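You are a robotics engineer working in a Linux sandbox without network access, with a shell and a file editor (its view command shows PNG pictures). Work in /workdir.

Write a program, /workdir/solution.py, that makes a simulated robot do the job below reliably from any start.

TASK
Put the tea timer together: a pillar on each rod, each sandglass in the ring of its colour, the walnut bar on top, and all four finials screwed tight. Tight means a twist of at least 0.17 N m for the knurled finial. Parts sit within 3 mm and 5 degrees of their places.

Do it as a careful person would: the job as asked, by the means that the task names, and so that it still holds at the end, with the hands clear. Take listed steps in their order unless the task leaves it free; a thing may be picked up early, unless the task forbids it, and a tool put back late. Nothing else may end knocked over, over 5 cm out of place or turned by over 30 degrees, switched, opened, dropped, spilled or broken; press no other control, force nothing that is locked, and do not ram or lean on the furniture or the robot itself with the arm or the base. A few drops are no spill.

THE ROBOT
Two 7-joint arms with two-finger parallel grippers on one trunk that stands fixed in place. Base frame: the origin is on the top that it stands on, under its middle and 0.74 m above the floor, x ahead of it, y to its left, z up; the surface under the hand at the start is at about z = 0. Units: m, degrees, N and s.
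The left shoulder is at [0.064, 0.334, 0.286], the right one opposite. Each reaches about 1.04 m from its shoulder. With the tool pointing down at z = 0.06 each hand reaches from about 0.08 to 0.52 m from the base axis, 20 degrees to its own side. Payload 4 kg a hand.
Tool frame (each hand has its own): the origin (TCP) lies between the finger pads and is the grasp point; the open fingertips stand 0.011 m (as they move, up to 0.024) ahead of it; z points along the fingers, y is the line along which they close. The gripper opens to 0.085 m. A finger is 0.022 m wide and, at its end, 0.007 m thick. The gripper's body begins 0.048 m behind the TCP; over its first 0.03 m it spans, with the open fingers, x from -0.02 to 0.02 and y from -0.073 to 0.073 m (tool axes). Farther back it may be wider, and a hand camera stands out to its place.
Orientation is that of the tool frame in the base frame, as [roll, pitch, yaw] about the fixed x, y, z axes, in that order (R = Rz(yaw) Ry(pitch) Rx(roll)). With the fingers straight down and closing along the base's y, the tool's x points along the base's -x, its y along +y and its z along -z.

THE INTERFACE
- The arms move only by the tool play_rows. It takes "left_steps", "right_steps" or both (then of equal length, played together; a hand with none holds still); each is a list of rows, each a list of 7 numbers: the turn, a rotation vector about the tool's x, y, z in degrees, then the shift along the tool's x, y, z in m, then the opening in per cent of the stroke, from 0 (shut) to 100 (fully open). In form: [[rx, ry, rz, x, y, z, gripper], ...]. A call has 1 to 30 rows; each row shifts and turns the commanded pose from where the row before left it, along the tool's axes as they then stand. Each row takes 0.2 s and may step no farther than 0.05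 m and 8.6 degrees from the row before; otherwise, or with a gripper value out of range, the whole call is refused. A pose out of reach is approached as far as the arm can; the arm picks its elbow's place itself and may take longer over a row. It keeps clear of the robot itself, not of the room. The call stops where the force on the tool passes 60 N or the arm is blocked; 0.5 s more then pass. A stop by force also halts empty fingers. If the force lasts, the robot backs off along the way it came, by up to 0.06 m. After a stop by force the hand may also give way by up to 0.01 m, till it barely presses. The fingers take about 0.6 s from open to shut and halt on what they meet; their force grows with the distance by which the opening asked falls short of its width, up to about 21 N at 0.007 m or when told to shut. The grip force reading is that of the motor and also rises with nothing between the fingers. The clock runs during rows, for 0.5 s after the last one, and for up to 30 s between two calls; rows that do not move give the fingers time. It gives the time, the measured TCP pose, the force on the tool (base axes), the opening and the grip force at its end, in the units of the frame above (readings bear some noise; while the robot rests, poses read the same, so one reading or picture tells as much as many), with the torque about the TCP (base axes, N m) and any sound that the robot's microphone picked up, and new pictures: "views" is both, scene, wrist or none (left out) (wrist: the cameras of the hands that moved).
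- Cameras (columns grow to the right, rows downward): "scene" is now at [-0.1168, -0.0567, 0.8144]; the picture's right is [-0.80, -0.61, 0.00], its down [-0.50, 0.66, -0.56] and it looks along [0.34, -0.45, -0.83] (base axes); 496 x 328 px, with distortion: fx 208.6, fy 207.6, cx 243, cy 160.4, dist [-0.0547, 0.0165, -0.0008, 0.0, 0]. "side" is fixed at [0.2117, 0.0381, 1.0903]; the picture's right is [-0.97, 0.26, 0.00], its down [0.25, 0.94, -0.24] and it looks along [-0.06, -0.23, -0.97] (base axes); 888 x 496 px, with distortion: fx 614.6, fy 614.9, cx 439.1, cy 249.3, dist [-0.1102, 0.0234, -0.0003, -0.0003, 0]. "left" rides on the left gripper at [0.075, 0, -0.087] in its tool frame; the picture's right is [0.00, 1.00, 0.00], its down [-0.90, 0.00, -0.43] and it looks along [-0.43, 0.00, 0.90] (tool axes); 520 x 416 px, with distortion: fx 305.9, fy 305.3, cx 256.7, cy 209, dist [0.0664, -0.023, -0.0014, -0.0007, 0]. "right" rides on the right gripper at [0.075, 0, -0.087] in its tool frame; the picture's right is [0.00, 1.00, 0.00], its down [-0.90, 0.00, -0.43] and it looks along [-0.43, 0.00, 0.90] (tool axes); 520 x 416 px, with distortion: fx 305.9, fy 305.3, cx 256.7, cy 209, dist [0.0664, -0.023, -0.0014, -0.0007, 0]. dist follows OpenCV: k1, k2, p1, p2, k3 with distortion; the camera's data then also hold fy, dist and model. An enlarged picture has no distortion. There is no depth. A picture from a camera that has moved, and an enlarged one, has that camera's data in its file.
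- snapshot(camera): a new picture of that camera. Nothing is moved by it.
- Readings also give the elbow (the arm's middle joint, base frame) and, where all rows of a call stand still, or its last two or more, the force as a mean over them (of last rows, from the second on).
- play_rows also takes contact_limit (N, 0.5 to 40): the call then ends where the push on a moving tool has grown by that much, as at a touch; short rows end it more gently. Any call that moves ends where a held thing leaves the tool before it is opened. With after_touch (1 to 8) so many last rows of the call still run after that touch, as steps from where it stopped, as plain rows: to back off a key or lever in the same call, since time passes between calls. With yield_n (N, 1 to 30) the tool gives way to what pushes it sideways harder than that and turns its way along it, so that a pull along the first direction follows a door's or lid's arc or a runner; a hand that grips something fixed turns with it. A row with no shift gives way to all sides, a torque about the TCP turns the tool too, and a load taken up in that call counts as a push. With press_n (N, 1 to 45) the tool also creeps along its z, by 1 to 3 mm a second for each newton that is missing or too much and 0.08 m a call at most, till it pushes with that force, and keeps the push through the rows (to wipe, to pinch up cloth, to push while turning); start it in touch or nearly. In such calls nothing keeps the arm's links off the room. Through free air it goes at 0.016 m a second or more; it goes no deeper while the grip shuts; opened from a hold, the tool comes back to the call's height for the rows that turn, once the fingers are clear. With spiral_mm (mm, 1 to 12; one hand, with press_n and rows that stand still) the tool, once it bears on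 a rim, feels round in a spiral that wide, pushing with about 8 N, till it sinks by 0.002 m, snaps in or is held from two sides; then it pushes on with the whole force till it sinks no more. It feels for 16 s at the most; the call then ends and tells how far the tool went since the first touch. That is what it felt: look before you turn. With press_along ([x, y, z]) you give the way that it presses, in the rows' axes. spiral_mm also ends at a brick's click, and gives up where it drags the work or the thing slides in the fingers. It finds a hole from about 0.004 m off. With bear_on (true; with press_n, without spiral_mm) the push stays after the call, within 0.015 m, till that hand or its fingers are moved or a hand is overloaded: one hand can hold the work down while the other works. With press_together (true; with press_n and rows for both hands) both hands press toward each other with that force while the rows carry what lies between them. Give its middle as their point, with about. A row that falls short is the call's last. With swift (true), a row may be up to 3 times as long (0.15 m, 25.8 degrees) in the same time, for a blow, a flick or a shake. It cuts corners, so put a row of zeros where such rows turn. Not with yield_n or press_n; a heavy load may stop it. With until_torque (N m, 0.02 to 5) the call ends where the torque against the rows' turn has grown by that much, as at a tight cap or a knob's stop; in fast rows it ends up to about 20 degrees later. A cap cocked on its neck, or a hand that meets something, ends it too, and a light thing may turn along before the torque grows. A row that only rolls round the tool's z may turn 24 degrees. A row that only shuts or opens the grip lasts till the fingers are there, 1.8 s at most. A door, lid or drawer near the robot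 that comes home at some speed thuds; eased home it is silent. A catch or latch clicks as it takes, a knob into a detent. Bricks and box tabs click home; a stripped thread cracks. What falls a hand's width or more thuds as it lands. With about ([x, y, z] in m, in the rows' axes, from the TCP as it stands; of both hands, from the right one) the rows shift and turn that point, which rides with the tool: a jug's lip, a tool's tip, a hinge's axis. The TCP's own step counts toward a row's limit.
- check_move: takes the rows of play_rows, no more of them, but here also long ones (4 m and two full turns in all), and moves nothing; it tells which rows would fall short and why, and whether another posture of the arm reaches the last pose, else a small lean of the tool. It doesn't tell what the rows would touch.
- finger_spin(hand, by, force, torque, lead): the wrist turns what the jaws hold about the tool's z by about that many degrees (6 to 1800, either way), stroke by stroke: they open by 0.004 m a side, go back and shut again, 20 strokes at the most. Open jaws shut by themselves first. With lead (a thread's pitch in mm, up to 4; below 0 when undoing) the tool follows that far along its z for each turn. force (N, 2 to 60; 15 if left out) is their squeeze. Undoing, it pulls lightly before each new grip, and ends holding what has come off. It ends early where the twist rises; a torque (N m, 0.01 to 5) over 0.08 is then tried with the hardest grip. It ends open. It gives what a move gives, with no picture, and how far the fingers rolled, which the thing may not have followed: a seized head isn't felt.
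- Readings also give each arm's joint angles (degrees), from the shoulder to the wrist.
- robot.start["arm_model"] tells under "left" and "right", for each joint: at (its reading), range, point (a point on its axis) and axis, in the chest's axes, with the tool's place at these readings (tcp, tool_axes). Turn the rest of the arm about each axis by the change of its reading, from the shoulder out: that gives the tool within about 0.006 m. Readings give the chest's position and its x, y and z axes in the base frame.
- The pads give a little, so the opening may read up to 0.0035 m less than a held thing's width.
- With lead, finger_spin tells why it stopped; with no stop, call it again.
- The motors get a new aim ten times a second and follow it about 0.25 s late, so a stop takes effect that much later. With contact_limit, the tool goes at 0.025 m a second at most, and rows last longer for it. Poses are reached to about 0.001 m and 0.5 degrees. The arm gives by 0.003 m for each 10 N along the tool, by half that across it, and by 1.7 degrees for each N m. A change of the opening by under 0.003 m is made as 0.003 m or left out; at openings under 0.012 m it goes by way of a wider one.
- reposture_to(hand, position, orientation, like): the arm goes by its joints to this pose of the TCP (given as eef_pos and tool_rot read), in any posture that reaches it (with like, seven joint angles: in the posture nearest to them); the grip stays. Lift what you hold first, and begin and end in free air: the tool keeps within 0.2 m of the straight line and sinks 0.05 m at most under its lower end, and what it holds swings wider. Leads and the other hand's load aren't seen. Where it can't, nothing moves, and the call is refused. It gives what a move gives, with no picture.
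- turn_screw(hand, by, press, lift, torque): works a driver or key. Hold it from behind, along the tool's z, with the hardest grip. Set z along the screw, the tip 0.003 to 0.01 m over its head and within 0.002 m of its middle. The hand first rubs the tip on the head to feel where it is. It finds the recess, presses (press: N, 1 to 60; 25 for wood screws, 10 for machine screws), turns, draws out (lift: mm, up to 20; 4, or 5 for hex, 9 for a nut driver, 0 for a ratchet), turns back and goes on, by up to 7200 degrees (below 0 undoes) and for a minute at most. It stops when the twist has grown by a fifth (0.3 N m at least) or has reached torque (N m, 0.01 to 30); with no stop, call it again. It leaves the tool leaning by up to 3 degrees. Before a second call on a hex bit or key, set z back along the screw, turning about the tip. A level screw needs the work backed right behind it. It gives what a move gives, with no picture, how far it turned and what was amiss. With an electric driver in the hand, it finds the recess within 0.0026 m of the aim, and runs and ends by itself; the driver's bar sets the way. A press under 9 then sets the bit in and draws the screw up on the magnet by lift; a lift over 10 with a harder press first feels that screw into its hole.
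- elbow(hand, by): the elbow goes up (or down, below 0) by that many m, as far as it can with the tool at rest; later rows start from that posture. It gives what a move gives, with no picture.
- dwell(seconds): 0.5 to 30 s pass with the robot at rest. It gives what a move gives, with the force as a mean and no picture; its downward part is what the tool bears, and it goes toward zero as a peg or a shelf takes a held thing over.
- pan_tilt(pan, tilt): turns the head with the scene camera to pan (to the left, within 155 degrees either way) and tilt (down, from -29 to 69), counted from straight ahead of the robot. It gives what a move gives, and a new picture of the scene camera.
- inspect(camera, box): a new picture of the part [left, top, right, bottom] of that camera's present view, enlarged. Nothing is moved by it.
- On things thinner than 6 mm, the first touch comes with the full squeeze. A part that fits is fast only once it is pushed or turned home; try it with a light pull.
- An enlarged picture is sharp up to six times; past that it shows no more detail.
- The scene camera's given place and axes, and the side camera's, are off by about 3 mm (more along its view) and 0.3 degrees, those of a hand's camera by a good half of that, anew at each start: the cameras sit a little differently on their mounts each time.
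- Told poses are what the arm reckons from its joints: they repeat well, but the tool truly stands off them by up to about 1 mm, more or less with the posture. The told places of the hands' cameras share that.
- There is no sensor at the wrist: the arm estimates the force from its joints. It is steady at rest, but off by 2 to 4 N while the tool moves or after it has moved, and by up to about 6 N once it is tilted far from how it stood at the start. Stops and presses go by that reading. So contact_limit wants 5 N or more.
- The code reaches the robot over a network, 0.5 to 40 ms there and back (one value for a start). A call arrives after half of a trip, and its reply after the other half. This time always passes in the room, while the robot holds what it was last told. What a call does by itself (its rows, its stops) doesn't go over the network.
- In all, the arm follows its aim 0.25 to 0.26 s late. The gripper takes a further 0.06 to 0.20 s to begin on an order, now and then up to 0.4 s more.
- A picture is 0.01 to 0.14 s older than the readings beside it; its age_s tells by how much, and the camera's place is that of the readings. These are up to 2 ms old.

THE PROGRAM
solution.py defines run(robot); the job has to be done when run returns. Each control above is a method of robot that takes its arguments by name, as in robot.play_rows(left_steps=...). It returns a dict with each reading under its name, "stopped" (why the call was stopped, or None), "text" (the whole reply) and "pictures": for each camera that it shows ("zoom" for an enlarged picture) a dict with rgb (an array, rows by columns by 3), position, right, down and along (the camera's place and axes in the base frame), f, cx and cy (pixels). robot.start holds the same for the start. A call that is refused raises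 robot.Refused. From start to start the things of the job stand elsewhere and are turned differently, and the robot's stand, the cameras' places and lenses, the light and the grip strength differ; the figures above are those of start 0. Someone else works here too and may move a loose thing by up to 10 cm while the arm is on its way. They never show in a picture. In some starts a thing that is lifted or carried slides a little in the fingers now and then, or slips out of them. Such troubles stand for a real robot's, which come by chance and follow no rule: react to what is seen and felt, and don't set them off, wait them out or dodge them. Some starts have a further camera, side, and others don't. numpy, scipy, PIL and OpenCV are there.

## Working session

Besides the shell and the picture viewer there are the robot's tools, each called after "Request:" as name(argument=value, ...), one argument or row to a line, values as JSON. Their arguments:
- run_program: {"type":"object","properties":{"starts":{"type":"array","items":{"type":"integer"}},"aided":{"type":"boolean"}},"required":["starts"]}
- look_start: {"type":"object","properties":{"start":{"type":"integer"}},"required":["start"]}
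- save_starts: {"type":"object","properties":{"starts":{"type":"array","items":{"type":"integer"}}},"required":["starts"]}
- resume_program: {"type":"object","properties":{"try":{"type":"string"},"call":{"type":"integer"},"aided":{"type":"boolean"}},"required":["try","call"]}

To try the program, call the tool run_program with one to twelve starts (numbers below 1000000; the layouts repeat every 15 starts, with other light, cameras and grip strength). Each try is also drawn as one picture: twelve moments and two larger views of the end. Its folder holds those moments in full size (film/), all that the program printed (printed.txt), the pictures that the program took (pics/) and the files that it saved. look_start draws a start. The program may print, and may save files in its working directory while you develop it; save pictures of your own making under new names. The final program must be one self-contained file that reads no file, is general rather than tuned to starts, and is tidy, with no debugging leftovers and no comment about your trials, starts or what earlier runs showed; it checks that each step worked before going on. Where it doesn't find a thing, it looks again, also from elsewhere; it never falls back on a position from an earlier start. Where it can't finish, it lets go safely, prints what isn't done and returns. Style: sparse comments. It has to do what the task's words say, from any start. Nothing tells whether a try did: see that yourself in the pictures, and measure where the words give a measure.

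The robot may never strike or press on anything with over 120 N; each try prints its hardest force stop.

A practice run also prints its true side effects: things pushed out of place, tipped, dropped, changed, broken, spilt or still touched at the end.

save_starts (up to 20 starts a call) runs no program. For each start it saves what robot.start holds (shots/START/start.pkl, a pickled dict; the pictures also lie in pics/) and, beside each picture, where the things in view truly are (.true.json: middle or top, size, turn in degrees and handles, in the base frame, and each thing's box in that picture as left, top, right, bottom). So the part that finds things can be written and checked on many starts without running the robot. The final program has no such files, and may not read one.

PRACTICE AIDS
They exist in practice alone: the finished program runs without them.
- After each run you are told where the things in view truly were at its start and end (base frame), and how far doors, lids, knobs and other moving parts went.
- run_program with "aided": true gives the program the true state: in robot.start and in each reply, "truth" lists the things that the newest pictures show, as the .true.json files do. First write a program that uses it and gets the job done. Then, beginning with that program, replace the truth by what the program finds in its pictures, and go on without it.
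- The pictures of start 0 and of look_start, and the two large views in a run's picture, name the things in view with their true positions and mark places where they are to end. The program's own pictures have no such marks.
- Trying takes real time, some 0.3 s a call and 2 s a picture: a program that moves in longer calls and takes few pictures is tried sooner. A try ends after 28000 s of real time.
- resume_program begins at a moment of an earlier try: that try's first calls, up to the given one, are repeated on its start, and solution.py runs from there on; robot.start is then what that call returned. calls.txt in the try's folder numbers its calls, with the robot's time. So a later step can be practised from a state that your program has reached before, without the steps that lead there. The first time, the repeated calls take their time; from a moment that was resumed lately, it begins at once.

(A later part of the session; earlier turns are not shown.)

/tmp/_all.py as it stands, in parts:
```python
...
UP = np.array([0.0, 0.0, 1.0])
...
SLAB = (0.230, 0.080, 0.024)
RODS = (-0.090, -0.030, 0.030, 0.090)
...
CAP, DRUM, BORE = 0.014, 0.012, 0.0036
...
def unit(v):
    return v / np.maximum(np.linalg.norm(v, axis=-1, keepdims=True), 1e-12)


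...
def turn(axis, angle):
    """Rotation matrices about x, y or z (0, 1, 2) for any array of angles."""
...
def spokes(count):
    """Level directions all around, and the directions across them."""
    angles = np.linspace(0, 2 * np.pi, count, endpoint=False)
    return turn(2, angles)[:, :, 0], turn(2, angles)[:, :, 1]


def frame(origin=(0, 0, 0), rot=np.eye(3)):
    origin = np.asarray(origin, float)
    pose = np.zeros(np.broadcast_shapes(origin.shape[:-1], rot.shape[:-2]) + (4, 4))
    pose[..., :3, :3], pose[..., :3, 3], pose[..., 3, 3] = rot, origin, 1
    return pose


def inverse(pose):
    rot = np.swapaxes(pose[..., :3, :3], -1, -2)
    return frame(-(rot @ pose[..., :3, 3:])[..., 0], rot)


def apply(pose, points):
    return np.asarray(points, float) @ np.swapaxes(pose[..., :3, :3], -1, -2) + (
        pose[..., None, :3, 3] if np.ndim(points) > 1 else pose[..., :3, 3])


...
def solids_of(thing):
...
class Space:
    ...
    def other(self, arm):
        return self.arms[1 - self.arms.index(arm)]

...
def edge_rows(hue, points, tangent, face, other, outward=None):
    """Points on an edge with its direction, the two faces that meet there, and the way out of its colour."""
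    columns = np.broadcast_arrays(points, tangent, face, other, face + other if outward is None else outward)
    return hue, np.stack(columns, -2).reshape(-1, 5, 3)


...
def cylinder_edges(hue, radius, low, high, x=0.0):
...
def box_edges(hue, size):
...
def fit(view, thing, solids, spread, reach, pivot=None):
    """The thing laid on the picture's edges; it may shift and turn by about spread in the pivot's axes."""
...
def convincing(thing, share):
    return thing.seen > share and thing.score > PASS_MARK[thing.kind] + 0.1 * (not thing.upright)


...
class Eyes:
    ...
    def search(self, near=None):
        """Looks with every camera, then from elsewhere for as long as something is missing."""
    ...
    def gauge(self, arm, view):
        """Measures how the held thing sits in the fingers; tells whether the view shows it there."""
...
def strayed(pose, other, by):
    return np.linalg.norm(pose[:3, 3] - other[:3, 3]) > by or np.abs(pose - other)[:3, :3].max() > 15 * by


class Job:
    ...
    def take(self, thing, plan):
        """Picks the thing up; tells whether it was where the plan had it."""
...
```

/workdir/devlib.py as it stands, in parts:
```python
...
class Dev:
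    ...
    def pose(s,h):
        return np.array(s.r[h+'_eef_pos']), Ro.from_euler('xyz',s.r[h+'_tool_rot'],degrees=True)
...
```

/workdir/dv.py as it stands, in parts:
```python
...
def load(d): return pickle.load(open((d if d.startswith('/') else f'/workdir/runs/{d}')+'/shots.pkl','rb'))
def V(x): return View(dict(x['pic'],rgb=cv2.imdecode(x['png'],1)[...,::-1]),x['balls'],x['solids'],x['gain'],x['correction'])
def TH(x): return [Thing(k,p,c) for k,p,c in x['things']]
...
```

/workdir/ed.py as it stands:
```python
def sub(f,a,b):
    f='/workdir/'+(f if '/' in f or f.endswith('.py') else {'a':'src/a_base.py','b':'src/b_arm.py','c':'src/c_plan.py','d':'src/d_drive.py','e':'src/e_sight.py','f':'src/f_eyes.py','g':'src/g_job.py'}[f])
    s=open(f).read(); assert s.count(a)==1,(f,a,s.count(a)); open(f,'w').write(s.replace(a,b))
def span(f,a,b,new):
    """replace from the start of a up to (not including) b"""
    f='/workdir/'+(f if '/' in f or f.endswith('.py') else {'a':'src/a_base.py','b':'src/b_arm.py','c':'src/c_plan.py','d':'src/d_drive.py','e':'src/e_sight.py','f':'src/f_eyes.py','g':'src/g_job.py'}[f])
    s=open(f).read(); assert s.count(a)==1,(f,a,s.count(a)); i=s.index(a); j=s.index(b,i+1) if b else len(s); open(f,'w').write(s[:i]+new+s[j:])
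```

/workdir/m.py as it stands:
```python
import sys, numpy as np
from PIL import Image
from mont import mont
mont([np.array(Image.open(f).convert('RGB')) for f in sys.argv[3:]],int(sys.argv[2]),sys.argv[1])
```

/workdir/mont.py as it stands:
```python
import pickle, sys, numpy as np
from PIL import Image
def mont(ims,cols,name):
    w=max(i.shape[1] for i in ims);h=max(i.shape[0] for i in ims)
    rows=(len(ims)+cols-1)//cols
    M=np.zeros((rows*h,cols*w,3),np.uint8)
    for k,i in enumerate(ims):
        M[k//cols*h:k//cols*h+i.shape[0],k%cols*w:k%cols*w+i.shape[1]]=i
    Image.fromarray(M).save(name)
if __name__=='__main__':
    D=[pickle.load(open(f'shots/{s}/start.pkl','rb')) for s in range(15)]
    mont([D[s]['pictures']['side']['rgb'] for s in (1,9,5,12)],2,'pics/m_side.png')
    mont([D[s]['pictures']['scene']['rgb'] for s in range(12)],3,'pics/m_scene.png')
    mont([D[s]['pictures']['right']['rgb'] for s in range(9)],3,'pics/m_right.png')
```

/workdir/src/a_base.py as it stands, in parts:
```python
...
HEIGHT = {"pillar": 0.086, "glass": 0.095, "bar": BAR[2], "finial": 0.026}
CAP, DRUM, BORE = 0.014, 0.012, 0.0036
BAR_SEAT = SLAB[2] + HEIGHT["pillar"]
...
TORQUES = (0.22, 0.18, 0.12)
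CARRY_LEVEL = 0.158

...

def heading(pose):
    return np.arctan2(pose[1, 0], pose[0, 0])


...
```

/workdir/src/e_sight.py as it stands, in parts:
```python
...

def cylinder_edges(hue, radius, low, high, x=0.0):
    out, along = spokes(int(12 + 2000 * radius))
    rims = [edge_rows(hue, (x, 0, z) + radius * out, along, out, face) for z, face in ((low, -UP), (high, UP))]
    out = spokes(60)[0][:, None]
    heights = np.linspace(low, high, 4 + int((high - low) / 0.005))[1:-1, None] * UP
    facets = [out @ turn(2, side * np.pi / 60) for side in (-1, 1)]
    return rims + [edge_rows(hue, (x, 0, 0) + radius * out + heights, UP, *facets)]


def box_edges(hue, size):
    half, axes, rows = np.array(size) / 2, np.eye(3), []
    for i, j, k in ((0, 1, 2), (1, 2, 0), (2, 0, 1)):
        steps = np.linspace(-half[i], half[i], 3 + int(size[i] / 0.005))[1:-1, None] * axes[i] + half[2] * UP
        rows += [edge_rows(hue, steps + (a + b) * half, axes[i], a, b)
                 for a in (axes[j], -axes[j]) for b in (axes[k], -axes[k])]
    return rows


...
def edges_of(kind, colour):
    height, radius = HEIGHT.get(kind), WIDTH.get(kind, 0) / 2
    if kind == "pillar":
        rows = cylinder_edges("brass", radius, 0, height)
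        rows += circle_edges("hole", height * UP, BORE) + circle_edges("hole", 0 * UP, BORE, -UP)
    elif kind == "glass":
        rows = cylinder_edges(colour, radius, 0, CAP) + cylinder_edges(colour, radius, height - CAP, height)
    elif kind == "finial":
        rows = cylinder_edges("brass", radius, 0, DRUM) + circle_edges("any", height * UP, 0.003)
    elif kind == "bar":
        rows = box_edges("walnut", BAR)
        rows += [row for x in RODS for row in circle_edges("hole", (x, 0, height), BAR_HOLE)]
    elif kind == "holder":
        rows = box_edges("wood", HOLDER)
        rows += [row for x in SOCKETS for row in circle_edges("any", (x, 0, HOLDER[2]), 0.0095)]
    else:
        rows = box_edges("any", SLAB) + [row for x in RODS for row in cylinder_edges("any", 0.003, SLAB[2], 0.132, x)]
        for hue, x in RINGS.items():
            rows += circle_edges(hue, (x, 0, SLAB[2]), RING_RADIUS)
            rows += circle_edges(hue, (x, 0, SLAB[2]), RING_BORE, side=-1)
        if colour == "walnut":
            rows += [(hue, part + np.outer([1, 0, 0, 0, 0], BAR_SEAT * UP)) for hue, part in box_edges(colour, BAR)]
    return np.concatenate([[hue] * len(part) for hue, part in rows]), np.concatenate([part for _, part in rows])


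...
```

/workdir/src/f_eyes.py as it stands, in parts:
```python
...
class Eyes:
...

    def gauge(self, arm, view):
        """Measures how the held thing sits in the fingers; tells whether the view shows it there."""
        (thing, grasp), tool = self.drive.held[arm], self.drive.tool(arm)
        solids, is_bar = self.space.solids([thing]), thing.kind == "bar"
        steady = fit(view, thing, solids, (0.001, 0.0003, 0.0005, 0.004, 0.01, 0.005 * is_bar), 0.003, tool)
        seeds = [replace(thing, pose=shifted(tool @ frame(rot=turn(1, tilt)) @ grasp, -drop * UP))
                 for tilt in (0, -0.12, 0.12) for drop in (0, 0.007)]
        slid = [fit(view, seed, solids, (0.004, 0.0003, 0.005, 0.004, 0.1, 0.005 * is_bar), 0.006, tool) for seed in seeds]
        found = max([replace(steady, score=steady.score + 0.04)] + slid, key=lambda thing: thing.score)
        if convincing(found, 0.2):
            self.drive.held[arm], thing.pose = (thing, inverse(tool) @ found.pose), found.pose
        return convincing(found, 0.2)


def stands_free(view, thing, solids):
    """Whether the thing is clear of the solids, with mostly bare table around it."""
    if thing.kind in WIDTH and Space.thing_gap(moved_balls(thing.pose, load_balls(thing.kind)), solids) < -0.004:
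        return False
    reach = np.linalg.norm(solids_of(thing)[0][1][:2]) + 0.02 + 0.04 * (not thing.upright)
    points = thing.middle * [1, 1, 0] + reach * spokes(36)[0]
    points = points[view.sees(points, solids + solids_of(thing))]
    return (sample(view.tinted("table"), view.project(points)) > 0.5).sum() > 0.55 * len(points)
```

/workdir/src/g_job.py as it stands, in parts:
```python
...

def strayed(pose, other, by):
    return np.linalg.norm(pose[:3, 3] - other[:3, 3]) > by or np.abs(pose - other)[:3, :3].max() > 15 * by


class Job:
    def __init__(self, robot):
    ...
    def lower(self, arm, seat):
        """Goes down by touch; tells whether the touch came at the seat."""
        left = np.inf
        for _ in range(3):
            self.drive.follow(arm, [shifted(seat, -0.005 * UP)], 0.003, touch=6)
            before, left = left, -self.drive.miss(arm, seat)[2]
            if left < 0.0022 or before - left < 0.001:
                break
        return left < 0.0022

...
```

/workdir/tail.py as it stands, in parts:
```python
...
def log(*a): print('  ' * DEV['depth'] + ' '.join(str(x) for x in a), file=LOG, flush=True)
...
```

View /workdir/pics/a.png

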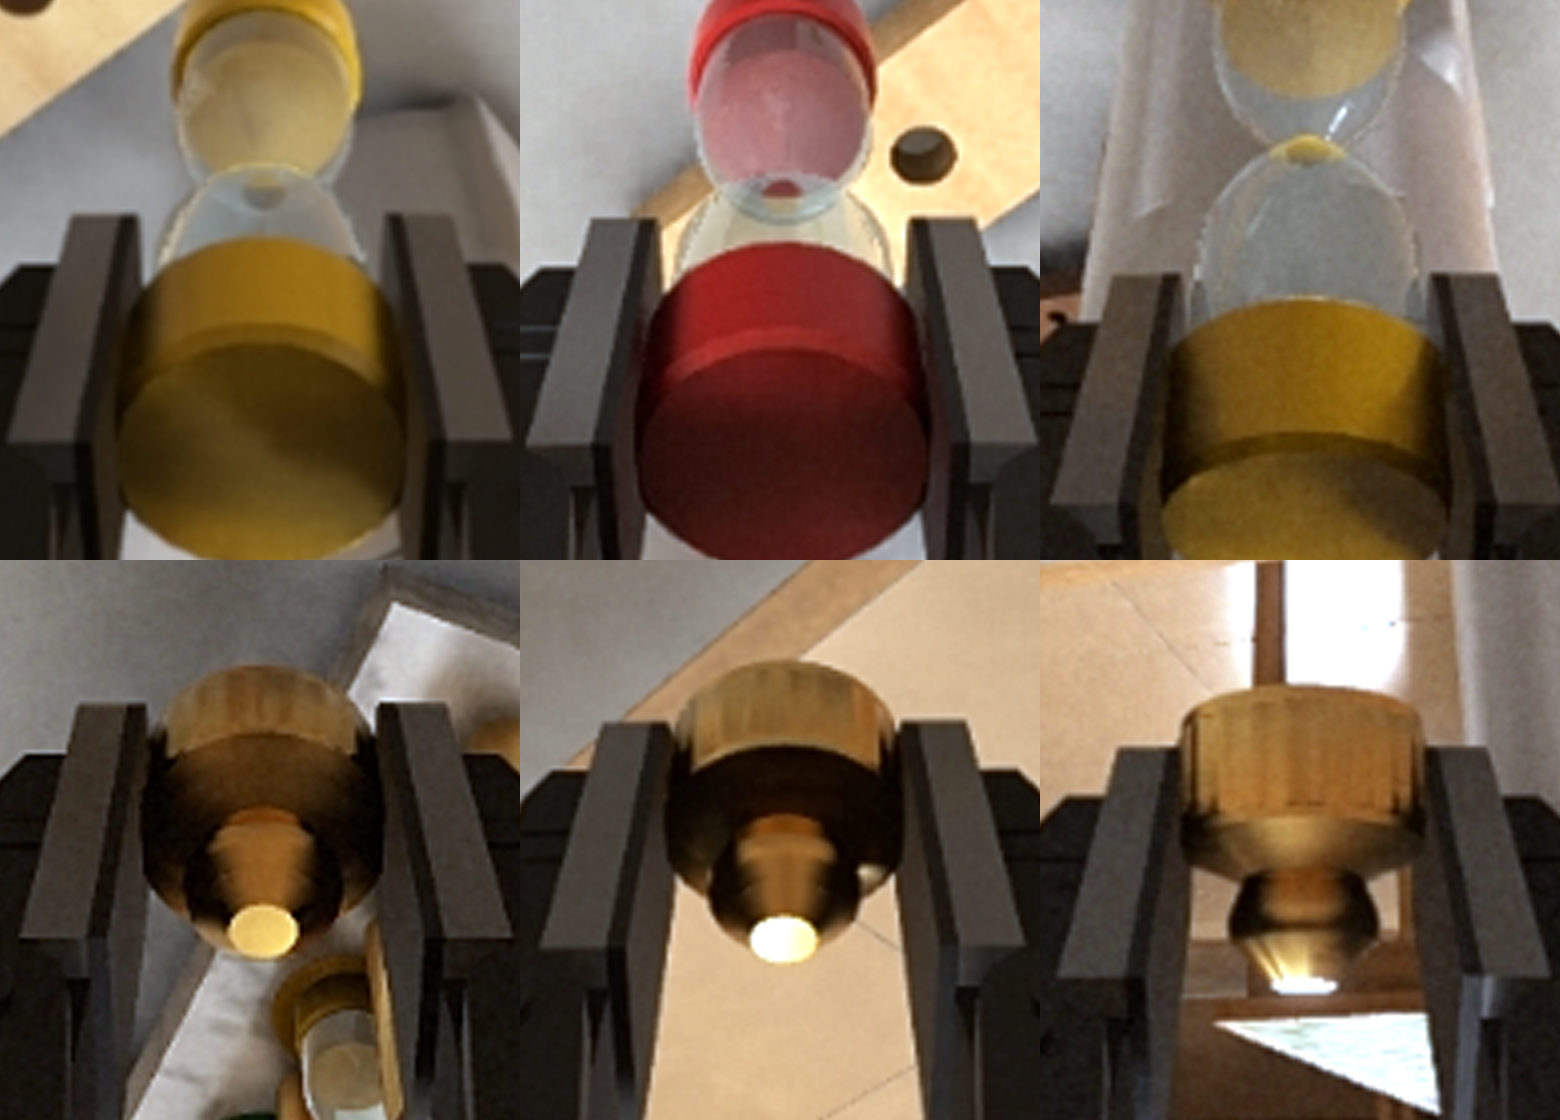

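```bash
cd /workdir && for s in 0 1 2 3 4 8 9 13; do echo "== $s"; grep -h "gauge " runs/018_start$s/log.txt | grep -v EVENT | awk '{$1=$1};1' | python3 -c "
import sys,re
for l in sys.stdin:
    m=re.search(r'gauge (.*) (True|False) sc (\S+) foot \[(.*?)\] d \[(.*?)\] rot \[(.*?)\]',l)
    d=[float(x) for x in m[5].split()]; r=[float(x) for x in m[6].split()]
    ac=.76*d[0]+.65*d[2]
    if abs(ac)>1.3 or max(map(abs,r))>2.5 or m[2]=='False': print(m[1],m[2],m[3],d,r,'across',round(ac,1))
"; done
```

```text
== 0
pillar True 0.76/0.89 [1.1, -0.6, 2.4] [0.2, -0.1, -0.0] across 2.4
== 1
== 2
== 3
== 4
== 8
== 9
yellow sandglass False 0.28/0.39 [0.0, 0.0, 0.0] [0.0, 0.0, 0.0] across 0.0
finial True 0.70/0.75 [-0.4, -0.2, -1.7] [0.0, -2.7, 0.0] across -1.4
finial True 0.83/0.77 [-1.5, -0.0, -0.3] [0.0, -3.5, -0.0] across -1.3
finial True 0.72/0.77 [-0.2, -0.1, -0.7] [0.0, -3.5, -0.0] across -0.6
== 13
```

```bash
cd /workdir && grep -n -B14 -A14 "gauge pillar True sc 0.76/0.89" runs/018_start0/log.txt | cut -c1-210 | head -60; grep -n -i "left the tool" runs/*/log.txt | cut -c1-260
```

```text
262-  119 play_rows r 204.7 [0.0699, -0.2183, 0.0897] [-179.8, 30.0, 82.7] F [-0.5, 0.4, -1.8] T 0.07 gap 0.0284 gf 0.2 {'contact_limit': 8.0}  
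263-  120 play_rows r 205.6 [0.0694, -0.2174, 0.09] [-179.9, 30.0, 82.6] F [0.2, 0.0, -1.9] T 0.01 gap 0.016 gf 20.2   
264-  121 play_rows r 207.7 [0.0695, -0.2183, 0.2363] [-179.8, 29.9, 82.6] F [-1.7, -0.7, -4.1] T 0.26 gap 0.016 gf 20.8   
265-  view34 call 122 right
266-  gauge pillar True sc 0.82/0.78 foot [35.6  0.3 69.5] d [-0.4  0.3  0.2] rot [-0.2  0.   0. ]
267-< take = True
268-> put(right, slot(pillar,0.03), None)
269-  > approach(right, stop([ 0.274 -0.333  0.102],cost 0.7))
270-    123 reposture_to r 211.0 [0.1682, -0.2157, 0.2338] [-179.7, 28.9, 7.7] F [-3.2, -0.7, -1.9] T 0.06 gap 0.016 gf 20.8   [26.4, 6.3, -0.7, 123.1, -9.7, 78.2, -15.2]
271-    124 reposture_to r 214.0 [0.2735, -0.3333, 0.2356] [-179.4, 30.0, -67.3] F [-1.0, 0.3, -2.3] T -0.43 gap 0.016 gf 20.7   [-26.3, 8.7, 2.9, 120.4, -19.5, 75.9, -29.2]
272-  > sight_base(right)
273-    view35 call 126 right
274-    track base True sc 0.87/0.49 at [ 0.2518 -0.308   0.    ] d [ 0.7 -0.1 -0. ] tilt 0.0 yaw -45.03
275-  view36 call 127 right
276:  gauge pillar True sc 0.76/0.89 foot [36.7 -0.3 71.9] d [ 1.1 -0.6  2.4] rot [ 0.2 -0.1 -0. ]
277-  EVENT gauge pillar True [ 1.1 -0.6  2.4] [ 0. -0. -0.]
278-  > insert(right, , 0.1100)
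279-    128 play_rows r 215.6 [0.2741, -0.3332, 0.2194] [-180.0, 29.9, -67.4] F [0.3, -0.4, -2.0] T -0.27 gap 0.016 gf 21.2 {'contact_limit': 12.0}  
280-    view37 call 129 right
281-    gauge pillar True sc 0.78/0.78 foot [37.  -0.  71.5] d [ 0.4  0.3 -0.4] rot [ 0.   0.2 -0. ]
282-    track base True sc 0.86/0.50 at [ 0.2518 -0.3083  0.    ] d [-0.  -0.3 -0. ] tilt 0.0 yaw -45.09
283-    130 play_rows r 216.5 [0.2741, -0.333, 0.2167] [-180.0, 29.9, -67.4] F [0.4, -1.1, -2.0] T -0.11 gap 0.016 gf 20.7 {'contact_limit': 12.0}  
284-    131 play_rows r 223.0 [0.2741, -0.3326, 0.127] [-179.9, 30.0, -67.4] F [0.8, 0.9, -0.8] T -0.15 gap 0.016 gf 20.6 {'contact_limit': 6.0}  
285-    132 play_rows r 225.5 [0.2742, -0.3325, 0.104] [180.0, 30.0, -67.4] F [0.4, -0.9, 1.6] T -0.13 gap 0.016 gf 21.1 {'contact_limit': 6.0} ["stopped in row 10 (right hand): the force on the tool changed by
286-    lowered True [-0.2  0.6 -0.4]
287-  133 play_rows r 226.4 [0.2741, -0.3325, 0.104] [180.0, 30.0, -67.4] F [0.2, -0.6, 1.3] T -0.12 gap 0.0284 gf 0.0   
288-  134 play_rows r 228.3 [0.2736, -0.3321, 0.2368] [-179.9, 29.8, -67.4] F [0.2, -0.8, -1.2] T -0.38 gap 0.0284 gf 0.0   
289-  > confirm(right, slot(pillar,0.03), <pillar [ 0.273  -0.3295  0.024 ] tilt 0.0 yaw -45.1 sc 0.75/0.75>)
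290-    view38 call 135 right
runs/007_start0/log.txt:59:62 play_rows l 78.0 [0.108, -0.1777, 0.1549] [-179.7, 0.1, -150.0] F [0.3, -0.2, -0.8] T -0.1 gap 0.0 {} ['stopped in row 5 (left hand): the held thing left the tool; the commanded pose is now the measured one']
runs/011_start0/log.txt:1877:        979 play_rows r 958.5 [0.4181, -0.6606, 0.0205] [179.8, -25.1, 0.6] F [-0.1, 1.4, 1.4] T 0.04 gap 0.0672  ['stops so far: 1, the hardest at 65 N', 'stopped in row 1 (right hand): the held thing left the tool; the commanded 
runs/011_start0/log.txt:1940:        1015 play_rows r 988.8 [0.456, -0.6605, 0.0211] [-180.0, -25.1, 0.4] F [-0.2, 2.2, 2.6] T -0.05 gap 0.0659  ['stops so far: 1, the hardest at 65 N', 'stopped in row 1 (right hand): the held thing left the tool; the commande
runs/011_start0/log.txt:1947:        1020 play_rows r 992.9 [0.4571, -0.6598, 0.0225] [-180.0, -25.1, 0.4] F [0.9, 1.5, -2.3] T -0.1 gap 0.0664  ['stops so far: 1, the hardest at 65 N', 'stopped in row 2 (right hand): the held thing left the tool; the commande
runs/011_start0/log.txt:1959:        1028 play_rows r 998.2 [0.4576, -0.6602, 0.0226] [179.9, -25.1, 0.4] F [1.7, 1.6, -2.5] T -0.17 gap 0.0664  ['stops so far: 1, the hardest at 65 N', 'stopped in row 2 (right hand): the held thing left the tool; the commande
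runs/011_start0/log.txt:1971:        1036 play_rows r 1003.5 [0.4578, -0.6605, 0.0224] [-180.0, -25.1, 0.4] F [1.2, 1.5, -1.6] T -0.26 gap 0.0664  ['stops so far: 1, the hardest at 65 N', 'stopped in row 2 (right hand): the held thing left the tool; the comman
runs/011_start0/log.txt:1989:        1044 reposture_to r 1009.1 [0.4726, -0.653, 0.0338] [178.9, -25.5, 2.9] F [2.9, 1.6, 1.9] T 0.04 gap 0.0664  ['stops so far: 1, the hardest at 65 N', 'stopped (right hand): the held thing left the tool; the commanded pose i
runs/011_start0/log.txt:1990:      < approach raised Blocked('stopped (right hand): the held thing left the tool; the commanded pose is now the measured one')
runs/011_start0/log.txt:1991:      EVENT Blocked stopped (right hand): the held thing left the tool; the commanded pose is now the measured one
runs/011_start0/log.txt:2028:        1061 play_rows r 1024.7 [0.5377, -0.5802, 0.0231] [179.9, -25.3, 0.3] F [1.1, 1.0, -1.6] T -0.04 gap 0.0664  ['stops so far: 1, the hardest at 65 N', 'stopped in row 2 (right hand): the held thing left the tool; the command
runs/011_start0/log.txt:2040:        1069 play_rows r 1030.0 [0.5375, -0.5799, 0.0233] [180.0, -25.3, 0.3] F [1.9, 1.4, -2.3] T 0.0 gap 0.0664  ['stops so far: 1, the hardest at 65 N', 'stopped in row 2 (right hand): the held thing left the tool; the commanded
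runs/011_start0/log.txt:2220:        1170 reposture_to l 1139.6 [0.3272, -0.09, 0.0595] [180.0, -11.2, -72.7] F [0.9, -0.6, 0.7] T -0.02 gap 0.0  ['stops so far: 1, the hardest at 65 N', 'stopped (left hand): the held thing left the tool; the commanded pose is
runs/011_start0/log.txt:2378:        1255 play_rows r 1216.8 [0.4174, -0.6607, 0.0224] [179.9, -25.2, 0.4] F [-0.6, 1.8, 3.5] T -0.02 gap 0.0601  ['stops so far: 1, the hardest at 65 N', 'stopped in row 1 (right hand): the held thing left the tool; the command
runs/011_start0/log.txt:2396:        1267 play_rows r 1225.5 [0.4177, -0.6604, 0.0252] [179.9, -25.2, 0.4] F [0.0, 2.0, -1.4] T -0.11 gap 0.0659  ['stops so far: 1, the hardest at 65 N', 'stopped in row 2 (right hand): the held thing left the tool; the command
runs/011_start0/log.txt:2462:        1301 play_rows r 1266.9 [0.3817, -0.6201, 0.0224] [179.8, -24.9, -179.6] F [-2.6, 0.4, -3.5] T 0.06 gap 0.0664  ['stops so far: 1, the hardest at 65 N', 'stopped in row 2 (right hand): the held thing left the tool; the comm
runs/011_start0/log.txt:3176:        1620 play_rows r 1766.5 [0.4166, -0.6611, 0.0226] [180.0, -24.9, 0.1] F [-0.4, 2.0, 3.5] T 0.21 gap 0.0601  ['stops so far: 1, the hardest at 65 N', 'stopped in row 1 (right hand): the held thing left the tool; the commande
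runs/011_start0/log.txt:3301:        1678 reposture_to r 1847.3 [0.4231, -0.658, 0.0219] [179.8, -24.9, 2.4] F [0.5, 1.0, -1.2] T 0.05 gap 0.0668  ['stops so far: 1, the hardest at 65 N', 'stopped (right hand): the held thing left the tool; the commanded pose 
runs/011_start0/log.txt:3302:      < park raised Blocked('stopped (right hand): the held thing left the tool; the commanded pose is now the measured one')
runs/011_start0/log.txt:3303:      EVENT Blocked stopped (right hand): the held thing left the tool; the commanded pose is now the measured one
runs/011_start0/log.txt:3526:        1755 play_rows r 1998.0 [0.3833, -0.6211, 0.0225] [-180.0, -24.8, -179.8] F [-3.9, 0.7, 6.6] T 0.16 gap 0.0588  ['stops so far: 1, the hardest at 65 N', 'stopped in row 1 (right hand): the held thing left the tool; the comm
runs/011_start0/log.txt:3527:        1756 play_rows r 1999.1 [0.3826, -0.6211, 0.0208] [-179.9, -24.5, -179.8] F [-3.4, 0.0, 1.1] T 0.11 gap 0.0664  ['stops so far: 1, the hardest at 65 N', 'stopped in row 1 (right hand): the held thing left the tool; the comm
runs/011_start0/log.txt:3554:        1773 play_rows r 2011.5 [0.3824, -0.6215, 0.0251] [-179.9, -24.5, -179.8] F [-2.8, 0.5, -2.1] T 0.23 gap 0.0664  ['stops so far: 1, the hardest at 65 N', 'stopped in row 2 (right hand): the held thing left the tool; the com
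runs/011_start0/log.txt:3588:        1788 play_rows r 2038.2 [0.378, -0.6609, 0.0207] [180.0, -25.1, 0.4] F [-1.2, 2.2, 4.9] T 0.05 gap 0.0668  ['stops so far: 1, the hardest at 65 N', 'stopped in row 1 (right hand): the held thing left the tool; the commanded
runs/011_start0/log.txt:3644:        1821 play_rows r 2068.2 [0.4169, -0.6609, 0.023] [179.9, -25.0, 0.3] F [-1.6, 2.2, 6.1] T -0.07 gap 0.058  ['stops so far: 1, the hardest at 65 N', 'stopped in row 1 (right hand): the held thing left the tool; the commanded
runs/011_start0/log.txt:3645:        1822 play_rows r 2068.6 [0.4178, -0.6602, 0.0208] [179.9, -25.0, 0.3] F [0.2, 2.1, 1.6] T -0.09 gap 0.0664  ['stops so far: 1, the hardest at 65 N', 'stopped in row 1 (right hand): the held thing left the tool; the commande
runs/011_start0/log.txt:3662:        1833 play_rows r 2076.7 [0.4173, -0.6606, 0.025] [-180.0, -25.1, 0.3] F [1.4, 2.3, -1.2] T -0.12 gap 0.0664  ['stops so far: 1, the hardest at 65 N', 'stopped in row 2 (right hand): the held thing left the tool; the command
runs/011_start0/log.txt:4086:        1990 reposture_to r 2323.5 [0.3881, -0.6621, 0.0285] [179.7, -25.6, 0.6] F [-0.3, 2.0, 1.0] T 0.05 gap 0.0664  ['stops so far: 1, the hardest at 65 N', 'stopped (right hand): the held thing left the tool; the commanded pose
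runs/011_start0/log.txt:4087:      < approach raised Blocked('stopped (right hand): the held thing left the tool; the commanded pose is now the measured one')
runs/011_start0/log.txt:4088:      EVENT Blocked stopped (right hand): the held thing left the tool; the commanded pose is now the measured one
runs/011_start0/log.txt:4444:        2112 play_rows r 2547.5 [0.378, -0.6606, 0.0222] [179.6, -25.1, 0.5] F [-2.4, 4.7, 10.7] T -0.03 gap 0.0601  ['stops so far: 1, the hardest at 65 N', 'stopped in row 1 (right hand): the held thing left the tool; the command
runs/011_start0/log.txt:4504:        2138 play_rows r 2573.1 [0.4588, -0.6605, 0.0207] [179.8, -25.5, 0.6] F [-0.7, 2.8, 3.7] T -0.09 gap 0.0672  ['stops so far: 1, the hardest at 65 N', 'stopped in row 1 (right hand): the held thing left the tool; the command
runs/011_start0/log.txt:4510:        2142 play_rows r 2576.5 [0.4591, -0.6606, 0.0225] [179.7, -25.5, 0.5] F [1.7, 1.5, -1.3] T -0.09 gap 0.0664  ['stops so far: 1, the hardest at 65 N', 'stopped in row 2 (right hand): the held thing left the tool; the command
runs/011_start0/log.txt:4522:        2150 play_rows r 2581.9 [0.4588, -0.6605, 0.0228] [179.7, -25.5, 0.5] F [2.0, 2.5, -2.5] T -0.14 gap 0.0664  ['stops so far: 1, the hardest at 65 N', 'stopped in row 2 (right hand): the held thing left the tool; the command
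runs/011_start0/log.txt:4534:        2158 play_rows r 2587.2 [0.4591, -0.6603, 0.0226] [179.7, -25.5, 0.5] F [2.1, 2.1, -1.9] T -0.16 gap 0.0664  ['stops so far: 1, the hardest at 65 N', 'stopped in row 2 (right hand): the held thing left the tool; the command
runs/011_start0/log.txt:4594:        2187 reposture_to r 2622.6 [0.4619, -0.6556, 0.029] [179.1, -25.0, 3.2] F [1.2, 2.5, 1.2] T -0.19 gap 0.0664  ['stops so far: 1, the hardest at 65 N', 'stopped (right hand): the held thing left the tool; the commanded pose 
runs/011_start0/log.txt:4595:      < park raised Blocked('stopped (right hand): the held thing left the tool; the commanded pose is now the measured one')
runs/011_start0/log.txt:4596:      EVENT Blocked stopped (right hand): the held thing left the tool; the commanded pose is now the measured one
runs/011_start0/log.txt:5418:        2471 play_rows r 3141.4 [0.4575, -0.6603, 0.0246] [179.9, -24.9, 0.4] F [1.0, 0.9, -2.0] T 0.01 gap 0.0672  ['stops so far: 1, the hardest at 65 N', 'stopped in row 2 (right hand): the held thing left the tool; the commande
runs/011_start0/log.txt:5529:        2519 reposture_to r 3214.7 [0.4648, -0.6574, 0.028] [179.5, -24.5, 3.4] F [-1.4, 1.4, -1.7] T -0.11 gap 0.0672  ['stops so far: 1, the hardest at 65 N', 'stopped (right hand): the held thing left the tool; the commanded pos
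runs/011_start0/log.txt:5530:      < park raised Blocked('stopped (right hand): the held thing left the tool; the commanded pose is now the measured one')
runs/011_start0/log.txt:5531:      EVENT Blocked stopped (right hand): the held thing left the tool; the commanded pose is now the measured one
runs/011_start0/log.txt:6167:      2747 play_rows r 3594.4 [0.3837, -0.6203, 0.0207] [179.9, -24.7, -179.9] F [-3.6, 3.7, -0.2] T 0.29 gap 0.0664  ['stops so far: 1, the hardest at 65 N', 'stopped in row 2 (right hand): the held thing left the tool; the comman
runs/011_start1/log.txt:1708:        802 reposture_to l 1033.8 [0.0693, -0.1372, 0.1745] [179.8, -2.9, -173.0] F [-1.3, 1.2, -0.2] T 0.43 gap 0.0  ['stopped (left hand): the held thing left the tool; the commanded pose is now the measured one'] [84.8, 29.0, -3
runs/018_start0/log.txt:472:  233 play_rows r 375.0 [0.4842, -0.4436, 0.1067] [-179.8, 10.0, -53.4] F [-0.6, 0.7, -2.6] T -0.04 gap 0.0295 gf 2.1  ['stopped in row 5 (right hand): the held thing left the tool; the commanded pose is now the measured one'] 
runs/018_start13/log.txt:202:    91 reposture_to r 139.9 [0.1601, 0.0369, 0.2365] [-179.7, 0.0, 73.8] F [-0.6, 0.1, 2.5] T -0.05 gap 0.0 gf 30.1  ['heard: thud', 'stopped (right hand): the held thing left the tool; the commanded pose is now the measured one'] 
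```

```bash
cd /workdir
cat > t14.py <<'E'
import re,sys,glob,numpy as np
from scipy.spatial.transform import Rotation as R
out={}
for f in sorted(glob.glob(f'/workdir/runs/{sys.argv[1]}*/log.txt')):
    nom=None
    for l in open(f):
        if '> take(' in l: nom=None; first=None
        m=re.search(r'gauge (.*) (True|False) sc (\S+) foot \[(.*?)\] d \[(.*?)\] rot',l)
        if m:
            foot=np.array(m[4].split(),float); d=np.array(m[5].split(),float); kind=m[1].split()[-1]
            if nom is None: nom=foot-d; first=d
        m=re.search(r'play_rows . \S+ \[.*?\] \[(.*?)\]',l)
        if m: rot=R.from_euler('xyz',eval(m[1]),degrees=True).as_matrix()
        m=re.search(r'lowered (True|False) \[(.*?)\]',l)
        if m and nom is not None:
            res=np.array(m[2].split(),float); tot=rot@(foot-nom)
            out.setdefault(kind,[]).append(f"{res[2]-tot[2]:.1f}({res[2]:.1f})")
for k,v in out.items(): print(k,' '.join(v))
E
python3 t14.py 018
```

```text
pillar -0.2(-0.5) 0.0(-0.4) -0.1(-0.8) 2.0(-0.4) -0.1(-0.8) -0.3(-0.7) -0.0(-0.6) -0.1(-0.6) 0.3(-0.3) -0.2(-0.6) -0.4(-0.7) -0.2(-0.6) -0.2(-0.6) -0.1(-0.5) -0.1(-0.4) -0.1(-0.8) 0.0(-0.8) -0.1(-0.3) -0.1(-0.7) -0.1(-1.0) -0.1(-0.8) -0.1(-0.3) -0.2(-0.4) -0.4(-0.6) -0.0(0.1) -0.4(-0.5) -0.1(-0.2) -0.2(-0.7) 0.2(-0.4) -0.1(-0.5) -0.0(-0.3)
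sandglass -0.8(-3.1) 5.5(4.3) -0.4(-1.7) -0.8(-2.6) 3.9(2.0) 5.2(3.8) 5.0(3.4) -0.3(-2.0) 0.1(-0.3) -0.7(-2.1) -0.4(-1.9) -0.2(0.1) 5.3(2.7) -0.9(-3.6) -0.3(-2.4) 3.9(0.6) -0.1(-2.6) -0.3(-2.2) 5.2(4.6) 5.2(4.4) -1.5(-2.3) -0.5(-2.9) 4.9(4.6) -1.0(-1.3) -0.5(-0.4) -0.4(-2.8) 5.1(4.8) -0.3(-0.6) 0.1(-0.7)
bar -0.4(-0.1) -0.5(-0.1) -0.4(-0.7) -0.8(-0.6) -0.5(-0.4) -0.4(-0.5)
finial 0.2(0.0) 0.1(0.0) 0.1(0.1) 0.0(0.3) 4.0(3.5) 3.3(2.9) -1.6(-2.0) -0.2(-0.6) -0.0(-0.2) -0.3(0.1) 0.2(0.0) 3.2(2.1) 3.2(1.9) 2.6(2.2) 3.5(3.3) 3.9(3.8) -0.4(-0.5) 3.2(2.8) 4.0(3.6) -0.8(-1.2) 4.9(2.3) 4.8(2.1) 4.1(3.6) 3.8(3.2) -0.5(-1.1) -0.1(-0.1) -0.3(0.9) -0.6(0.9) -0.4(0.6)
```

```bash
cd /workdir && python3 - <<'E'
from ed import *
span('e','def cylinder_edges','def box_edges','''def lathe_edges(hue, profile, x=0.0):
    """The rims and flanks of a turned shape, given by its radii and heights from the foot up."""
    profile = np.array([(0, profile[0][1]), *profile, (0, profile[-1][1])])
    faces, rows = unit(np.diff(profile, axis=0)[:, ::-1] * [1, -1]), []
    for (radius, z), *pair in zip(profile[1:-1], faces, faces[1:]):
        out, along = spokes(int(12 + 2000 * radius))
        rows.append(edge_rows(hue, (x, 0, z) + radius * out, along, *(a * out + b * UP for a, b in pair)))
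    out = spokes(60)[0][:, None]
    for low, high, (a, b) in zip(profile, profile[1:], faces):
        if high[1] - low[1] > 0.004:
            radii, heights = np.linspace(low, high, 4 + int((high[1] - low[1]) / 0.005))[1:-1].T[..., None]
            facets = [a * out @ turn(2, side * np.pi / 60) + b * UP for side in (-1, 1)]
            rows.append(edge_rows(hue, (x, 0, 0) + radii * out + heights * UP, a * UP - b * out, *facets))
    return rows


''')
sub('e','cylinder_edges("brass", radius, 0, height)','lathe_edges("brass", [(radius, 0), (radius, height)])')
sub('e','''        rows = cylinder_edges(colour, radius, 0, CAP) + cylinder_edges(colour, radius, height - CAP, height)
''','''        cap = [(radius - BEVEL, 0), (radius, BEVEL), (radius, CAP)]
        rows = lathe_edges(colour, cap) + lathe_edges(colour, [(out, height - z) for out, z in cap[::-1]])
''')
sub('e','cylinder_edges("brass", radius, 0, DRUM)','lathe_edges("brass", [(radius, 0), (radius, DRUM)])')
sub('e','''        rows = box_edges("any", SLAB) + [row for x in RODS for row in cylinder_edges("any", 0.003, SLAB[2], 0.132, x)]
''','''        rows = box_edges("any", SLAB)
        rows += [row for x in RODS for row in lathe_edges("any", [(0.003, SLAB[2]), (0.003, 0.132)], x)]
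''')
sub('a','CAP, DRUM, BORE = 0.014, 0.012, 0.0036','CAP, BEVEL, DRUM, BORE = 0.014, 0.001, 0.012, 0.0036')
E
cat > t15.py <<'E'
from dv import *
# first gauges: shift found with one freedom (x) and with two (x,z), from the nominal grasp
D={}
for run in ['018_start%d'%s for s in (0,1,2,3,4,8,9,13)]:
    S=load(run)
    for x in S:
        if x['tag']=='take' and x['held']:
            a,(k,c,g)=list(x['held'].items())[0]; T=TH(x); tool=x['tools'][a]
            th=[t for t in T if t.kind==k and np.abs(t.pose-tool@g).max()<1e-3][0]
            D.setdefault(k,[]).append((V(x),th,[s for t in T if t is not th for s in solids_of(t)],tool))
def level(tool): return frame(tool[:3,3],np.stack([np.cross(tool[:3,1],UP),tool[:3,1],UP],1)*[1,1,1])
def stats(k,show=True):
    R=[]
    for v,th,sol,tool in D[k]:
        p=level(tool); r=[]
        for sp in ((0.001,0.0003,0,0.004,0.01,0),(0.001,0.0003,0.001,0.004,0.01,0)):
            f=fit(v,th,sol,sp,0.003,p); d=(f.at-th.at)@p[:3,:3]*1e3; r+=[*d,np.degrees(np.arcsin(f.pose[:3,2]@p[:3,0])),f.score]
        R.append(r)
    R=np.array(R); print(k,len(R),'mean',R.mean(0).round(2),'\n      sd  ',R.std(0).round(2)); return R
if __name__=='__main__':
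    for k in D: stats(k)
E
python3 t15.py
```

```text
pillar 32 mean [ 0.14 -0.1   0.   -0.04  0.64  0.31 -0.11 -0.31  0.06  0.65] 
      sd   [0.34 0.22 0.   0.16 0.08 0.31 0.23 0.31 0.1  0.07]
glass 21 mean [ 0.73  0.15  0.01 -0.46  0.71  0.82  0.14 -0.23 -0.46  0.73] 
      sd   [0.35 0.41 0.02 0.28 0.08 0.36 0.41 0.59 0.3  0.06]
bar 6 mean [ 0.27 -0.07  0.   -0.09  0.74  0.33 -0.07 -0.05 -0.08  0.74] 
      sd   [0.31 0.19 0.   0.12 0.06 0.28 0.19 0.19 0.11 0.06]
finial 20 mean [ 0.19  0.05  0.01 -0.24  0.7   0.11  0.05 -0.1  -0.22  0.72] 
      sd   [0.62 0.15 0.01 0.15 0.06 0.39 0.14 0.52 0.16 0.05]
```

```bash
cd /workdir && python3 - <<'E'
from ed import *
span('f','    def gauge','def stands_free','''    def gauge(self, arm, view):
        """Measures how the held thing has tilted or slid in the fingers; tells whether the view shows it there."""
        thing, tool = self.drive.held[arm][0], self.drive.tool(arm)
        solids, swing = self.space.solids([thing]), 0.005 * (thing.kind == "bar")
        pads = frame(apply(tool, 0.01 * UP), turn(2, np.arctan2(tool[1, 1], tool[0, 1]) - np.pi / 2))
        found = fit(view, thing, solids, (0, 0.0003, 0, 0.004, 0.01, swing), 0.003, pads)
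        seeds = [replace(thing, pose=pads @ frame(-drop * UP, turn(1, tilt)) @ inverse(pads) @ thing.pose)
                 for tilt in (0, -0.12, 0.12) for drop in (0, 0.007)]
        for sideways in (0, 0.003):
            slid = max((fit(view, seed, solids, (sideways, 0.0003, 0.005, 0.004, 0.1, swing), 0.006, pads) for seed in seeds),
                       key=lambda slid: slid.score)
            if slid.score > found.score + 0.05 + 20 * sideways and strayed(slid.pose, found.pose, 0.0014):
                found = slid
        if convincing(found, 0.2):
            self.drive.held[arm], thing.pose = (thing, inverse(tool) @ found.pose), found.pose
        return convincing(found, 0.2)


''')
sub('g','''def strayed(pose, other, by):
    return np.linalg.norm(pose[:3, 3] - other[:3, 3]) > by or np.abs(pose - other)[:3, :3].max() > 15 * by


''','')
sub('a','''def heading(pose):''','''def strayed(pose, other, by):
    return np.linalg.norm(pose[:3, 3] - other[:3, 3]) > by or np.abs(pose - other)[:3, :3].max() > 15 * by


def heading(pose):''')
sub('g','''            if left < 0.0022 or before - left < 0.001:
                break
        return left < 0.0022''','''            if left < SEATED or before - left < 0.001:
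                break
        return left < SEATED''')
sub('a','CARRY_LEVEL = 0.158','CARRY_LEVEL, SEATED = 0.158, 0.0015')
E
cat t9.py; grep -m3 -o "stopped in row.*" runs/018_start1/log.txt | cut -c1-330;  grep -m2 -A0 "spiral_mm" runs/018_start1/log.txt | cut -c130-600
```

```text
from dv import *
run=sys.argv[1]; S=load(run); s=int(run.split('start')[1]); st=start(s%15); arms=[Arm(h,st) for h in('left','right')]
sp=Space(arms,st); G=Ground(); ims=[]
def pix(p): return (int((0.9-p[1])/CELL*3),int((1.0-p[0])/CELL*3))
for i in range(int(sys.argv[2]),max(map(int,sys.argv[3:]))+1):
    sp.things=TH(S[i+1]); G.add(V(S[i]),sp.solids())
    if str(i) in sys.argv[3:]:
        C=G.clutter(sp); im=np.zeros(G.seen.shape+(3,),np.uint8); im[G.seen]=(110,50,50); im[G.bare]=(150,150,150); im[G.table()]+=np.uint8([0,0,90]); im[G.studied]+=np.uint8([0,40,0])
        for p in C: im[int(round((p[0]+.5)/CELL)),int(round((p[1]+.9)/CELL))]=(255,int(255-p[2]*1000),0)
        im=cv2.resize(im[::-1,::-1],None,fx=3,fy=3,interpolation=0)
        for t in layout(s): cv2.circle(im,pix(t.at),3,(0,255,0) if t.colour=='green' else (255,255,255),-1)
        ims.append(cv2.putText(im,f'{i} {len(C)}',(4,14),0,.5,(255,255,0)))
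save(ims+[cv2.resize(np.uint8(np.clip(V(S[int(sys.argv[2])]).rgb,0,255)),(540,302))],3)
stopped in row 10 (right hand): the force on the tool changed by as much as was asked; the commanded pose now lies on the row's line, as far along as the tool got"] 
stopped in row 10 (right hand): the force on the tool changed by as much as was asked; the commanded pose now lies on the row's line, as far along as the tool got"] 
stopped in row 4 (right hand): the force on the tool changed by as much as was asked; the commanded pose now lies on the row's line, as far along as the tool got"] 
 3.0} ['the right tool went since the first touch: [0.002, -0.0018, -0.0057]', 'stopped in row 3 (right hand): it sank and bears again, or is held from two sides; the commanded pose is now the measured one'] 
```

```bash
cd /workdir && python3 t9.py 018_start13 0 0 3 && cp pics/a.png pics/b1.png && python3 t9.py 018_start0 0 0 3 && cp pics/a.png pics/b2.png && python3 m.py pics/a.png 1 pics/b1.png pics/b2.png
```

```text
(no output)
```

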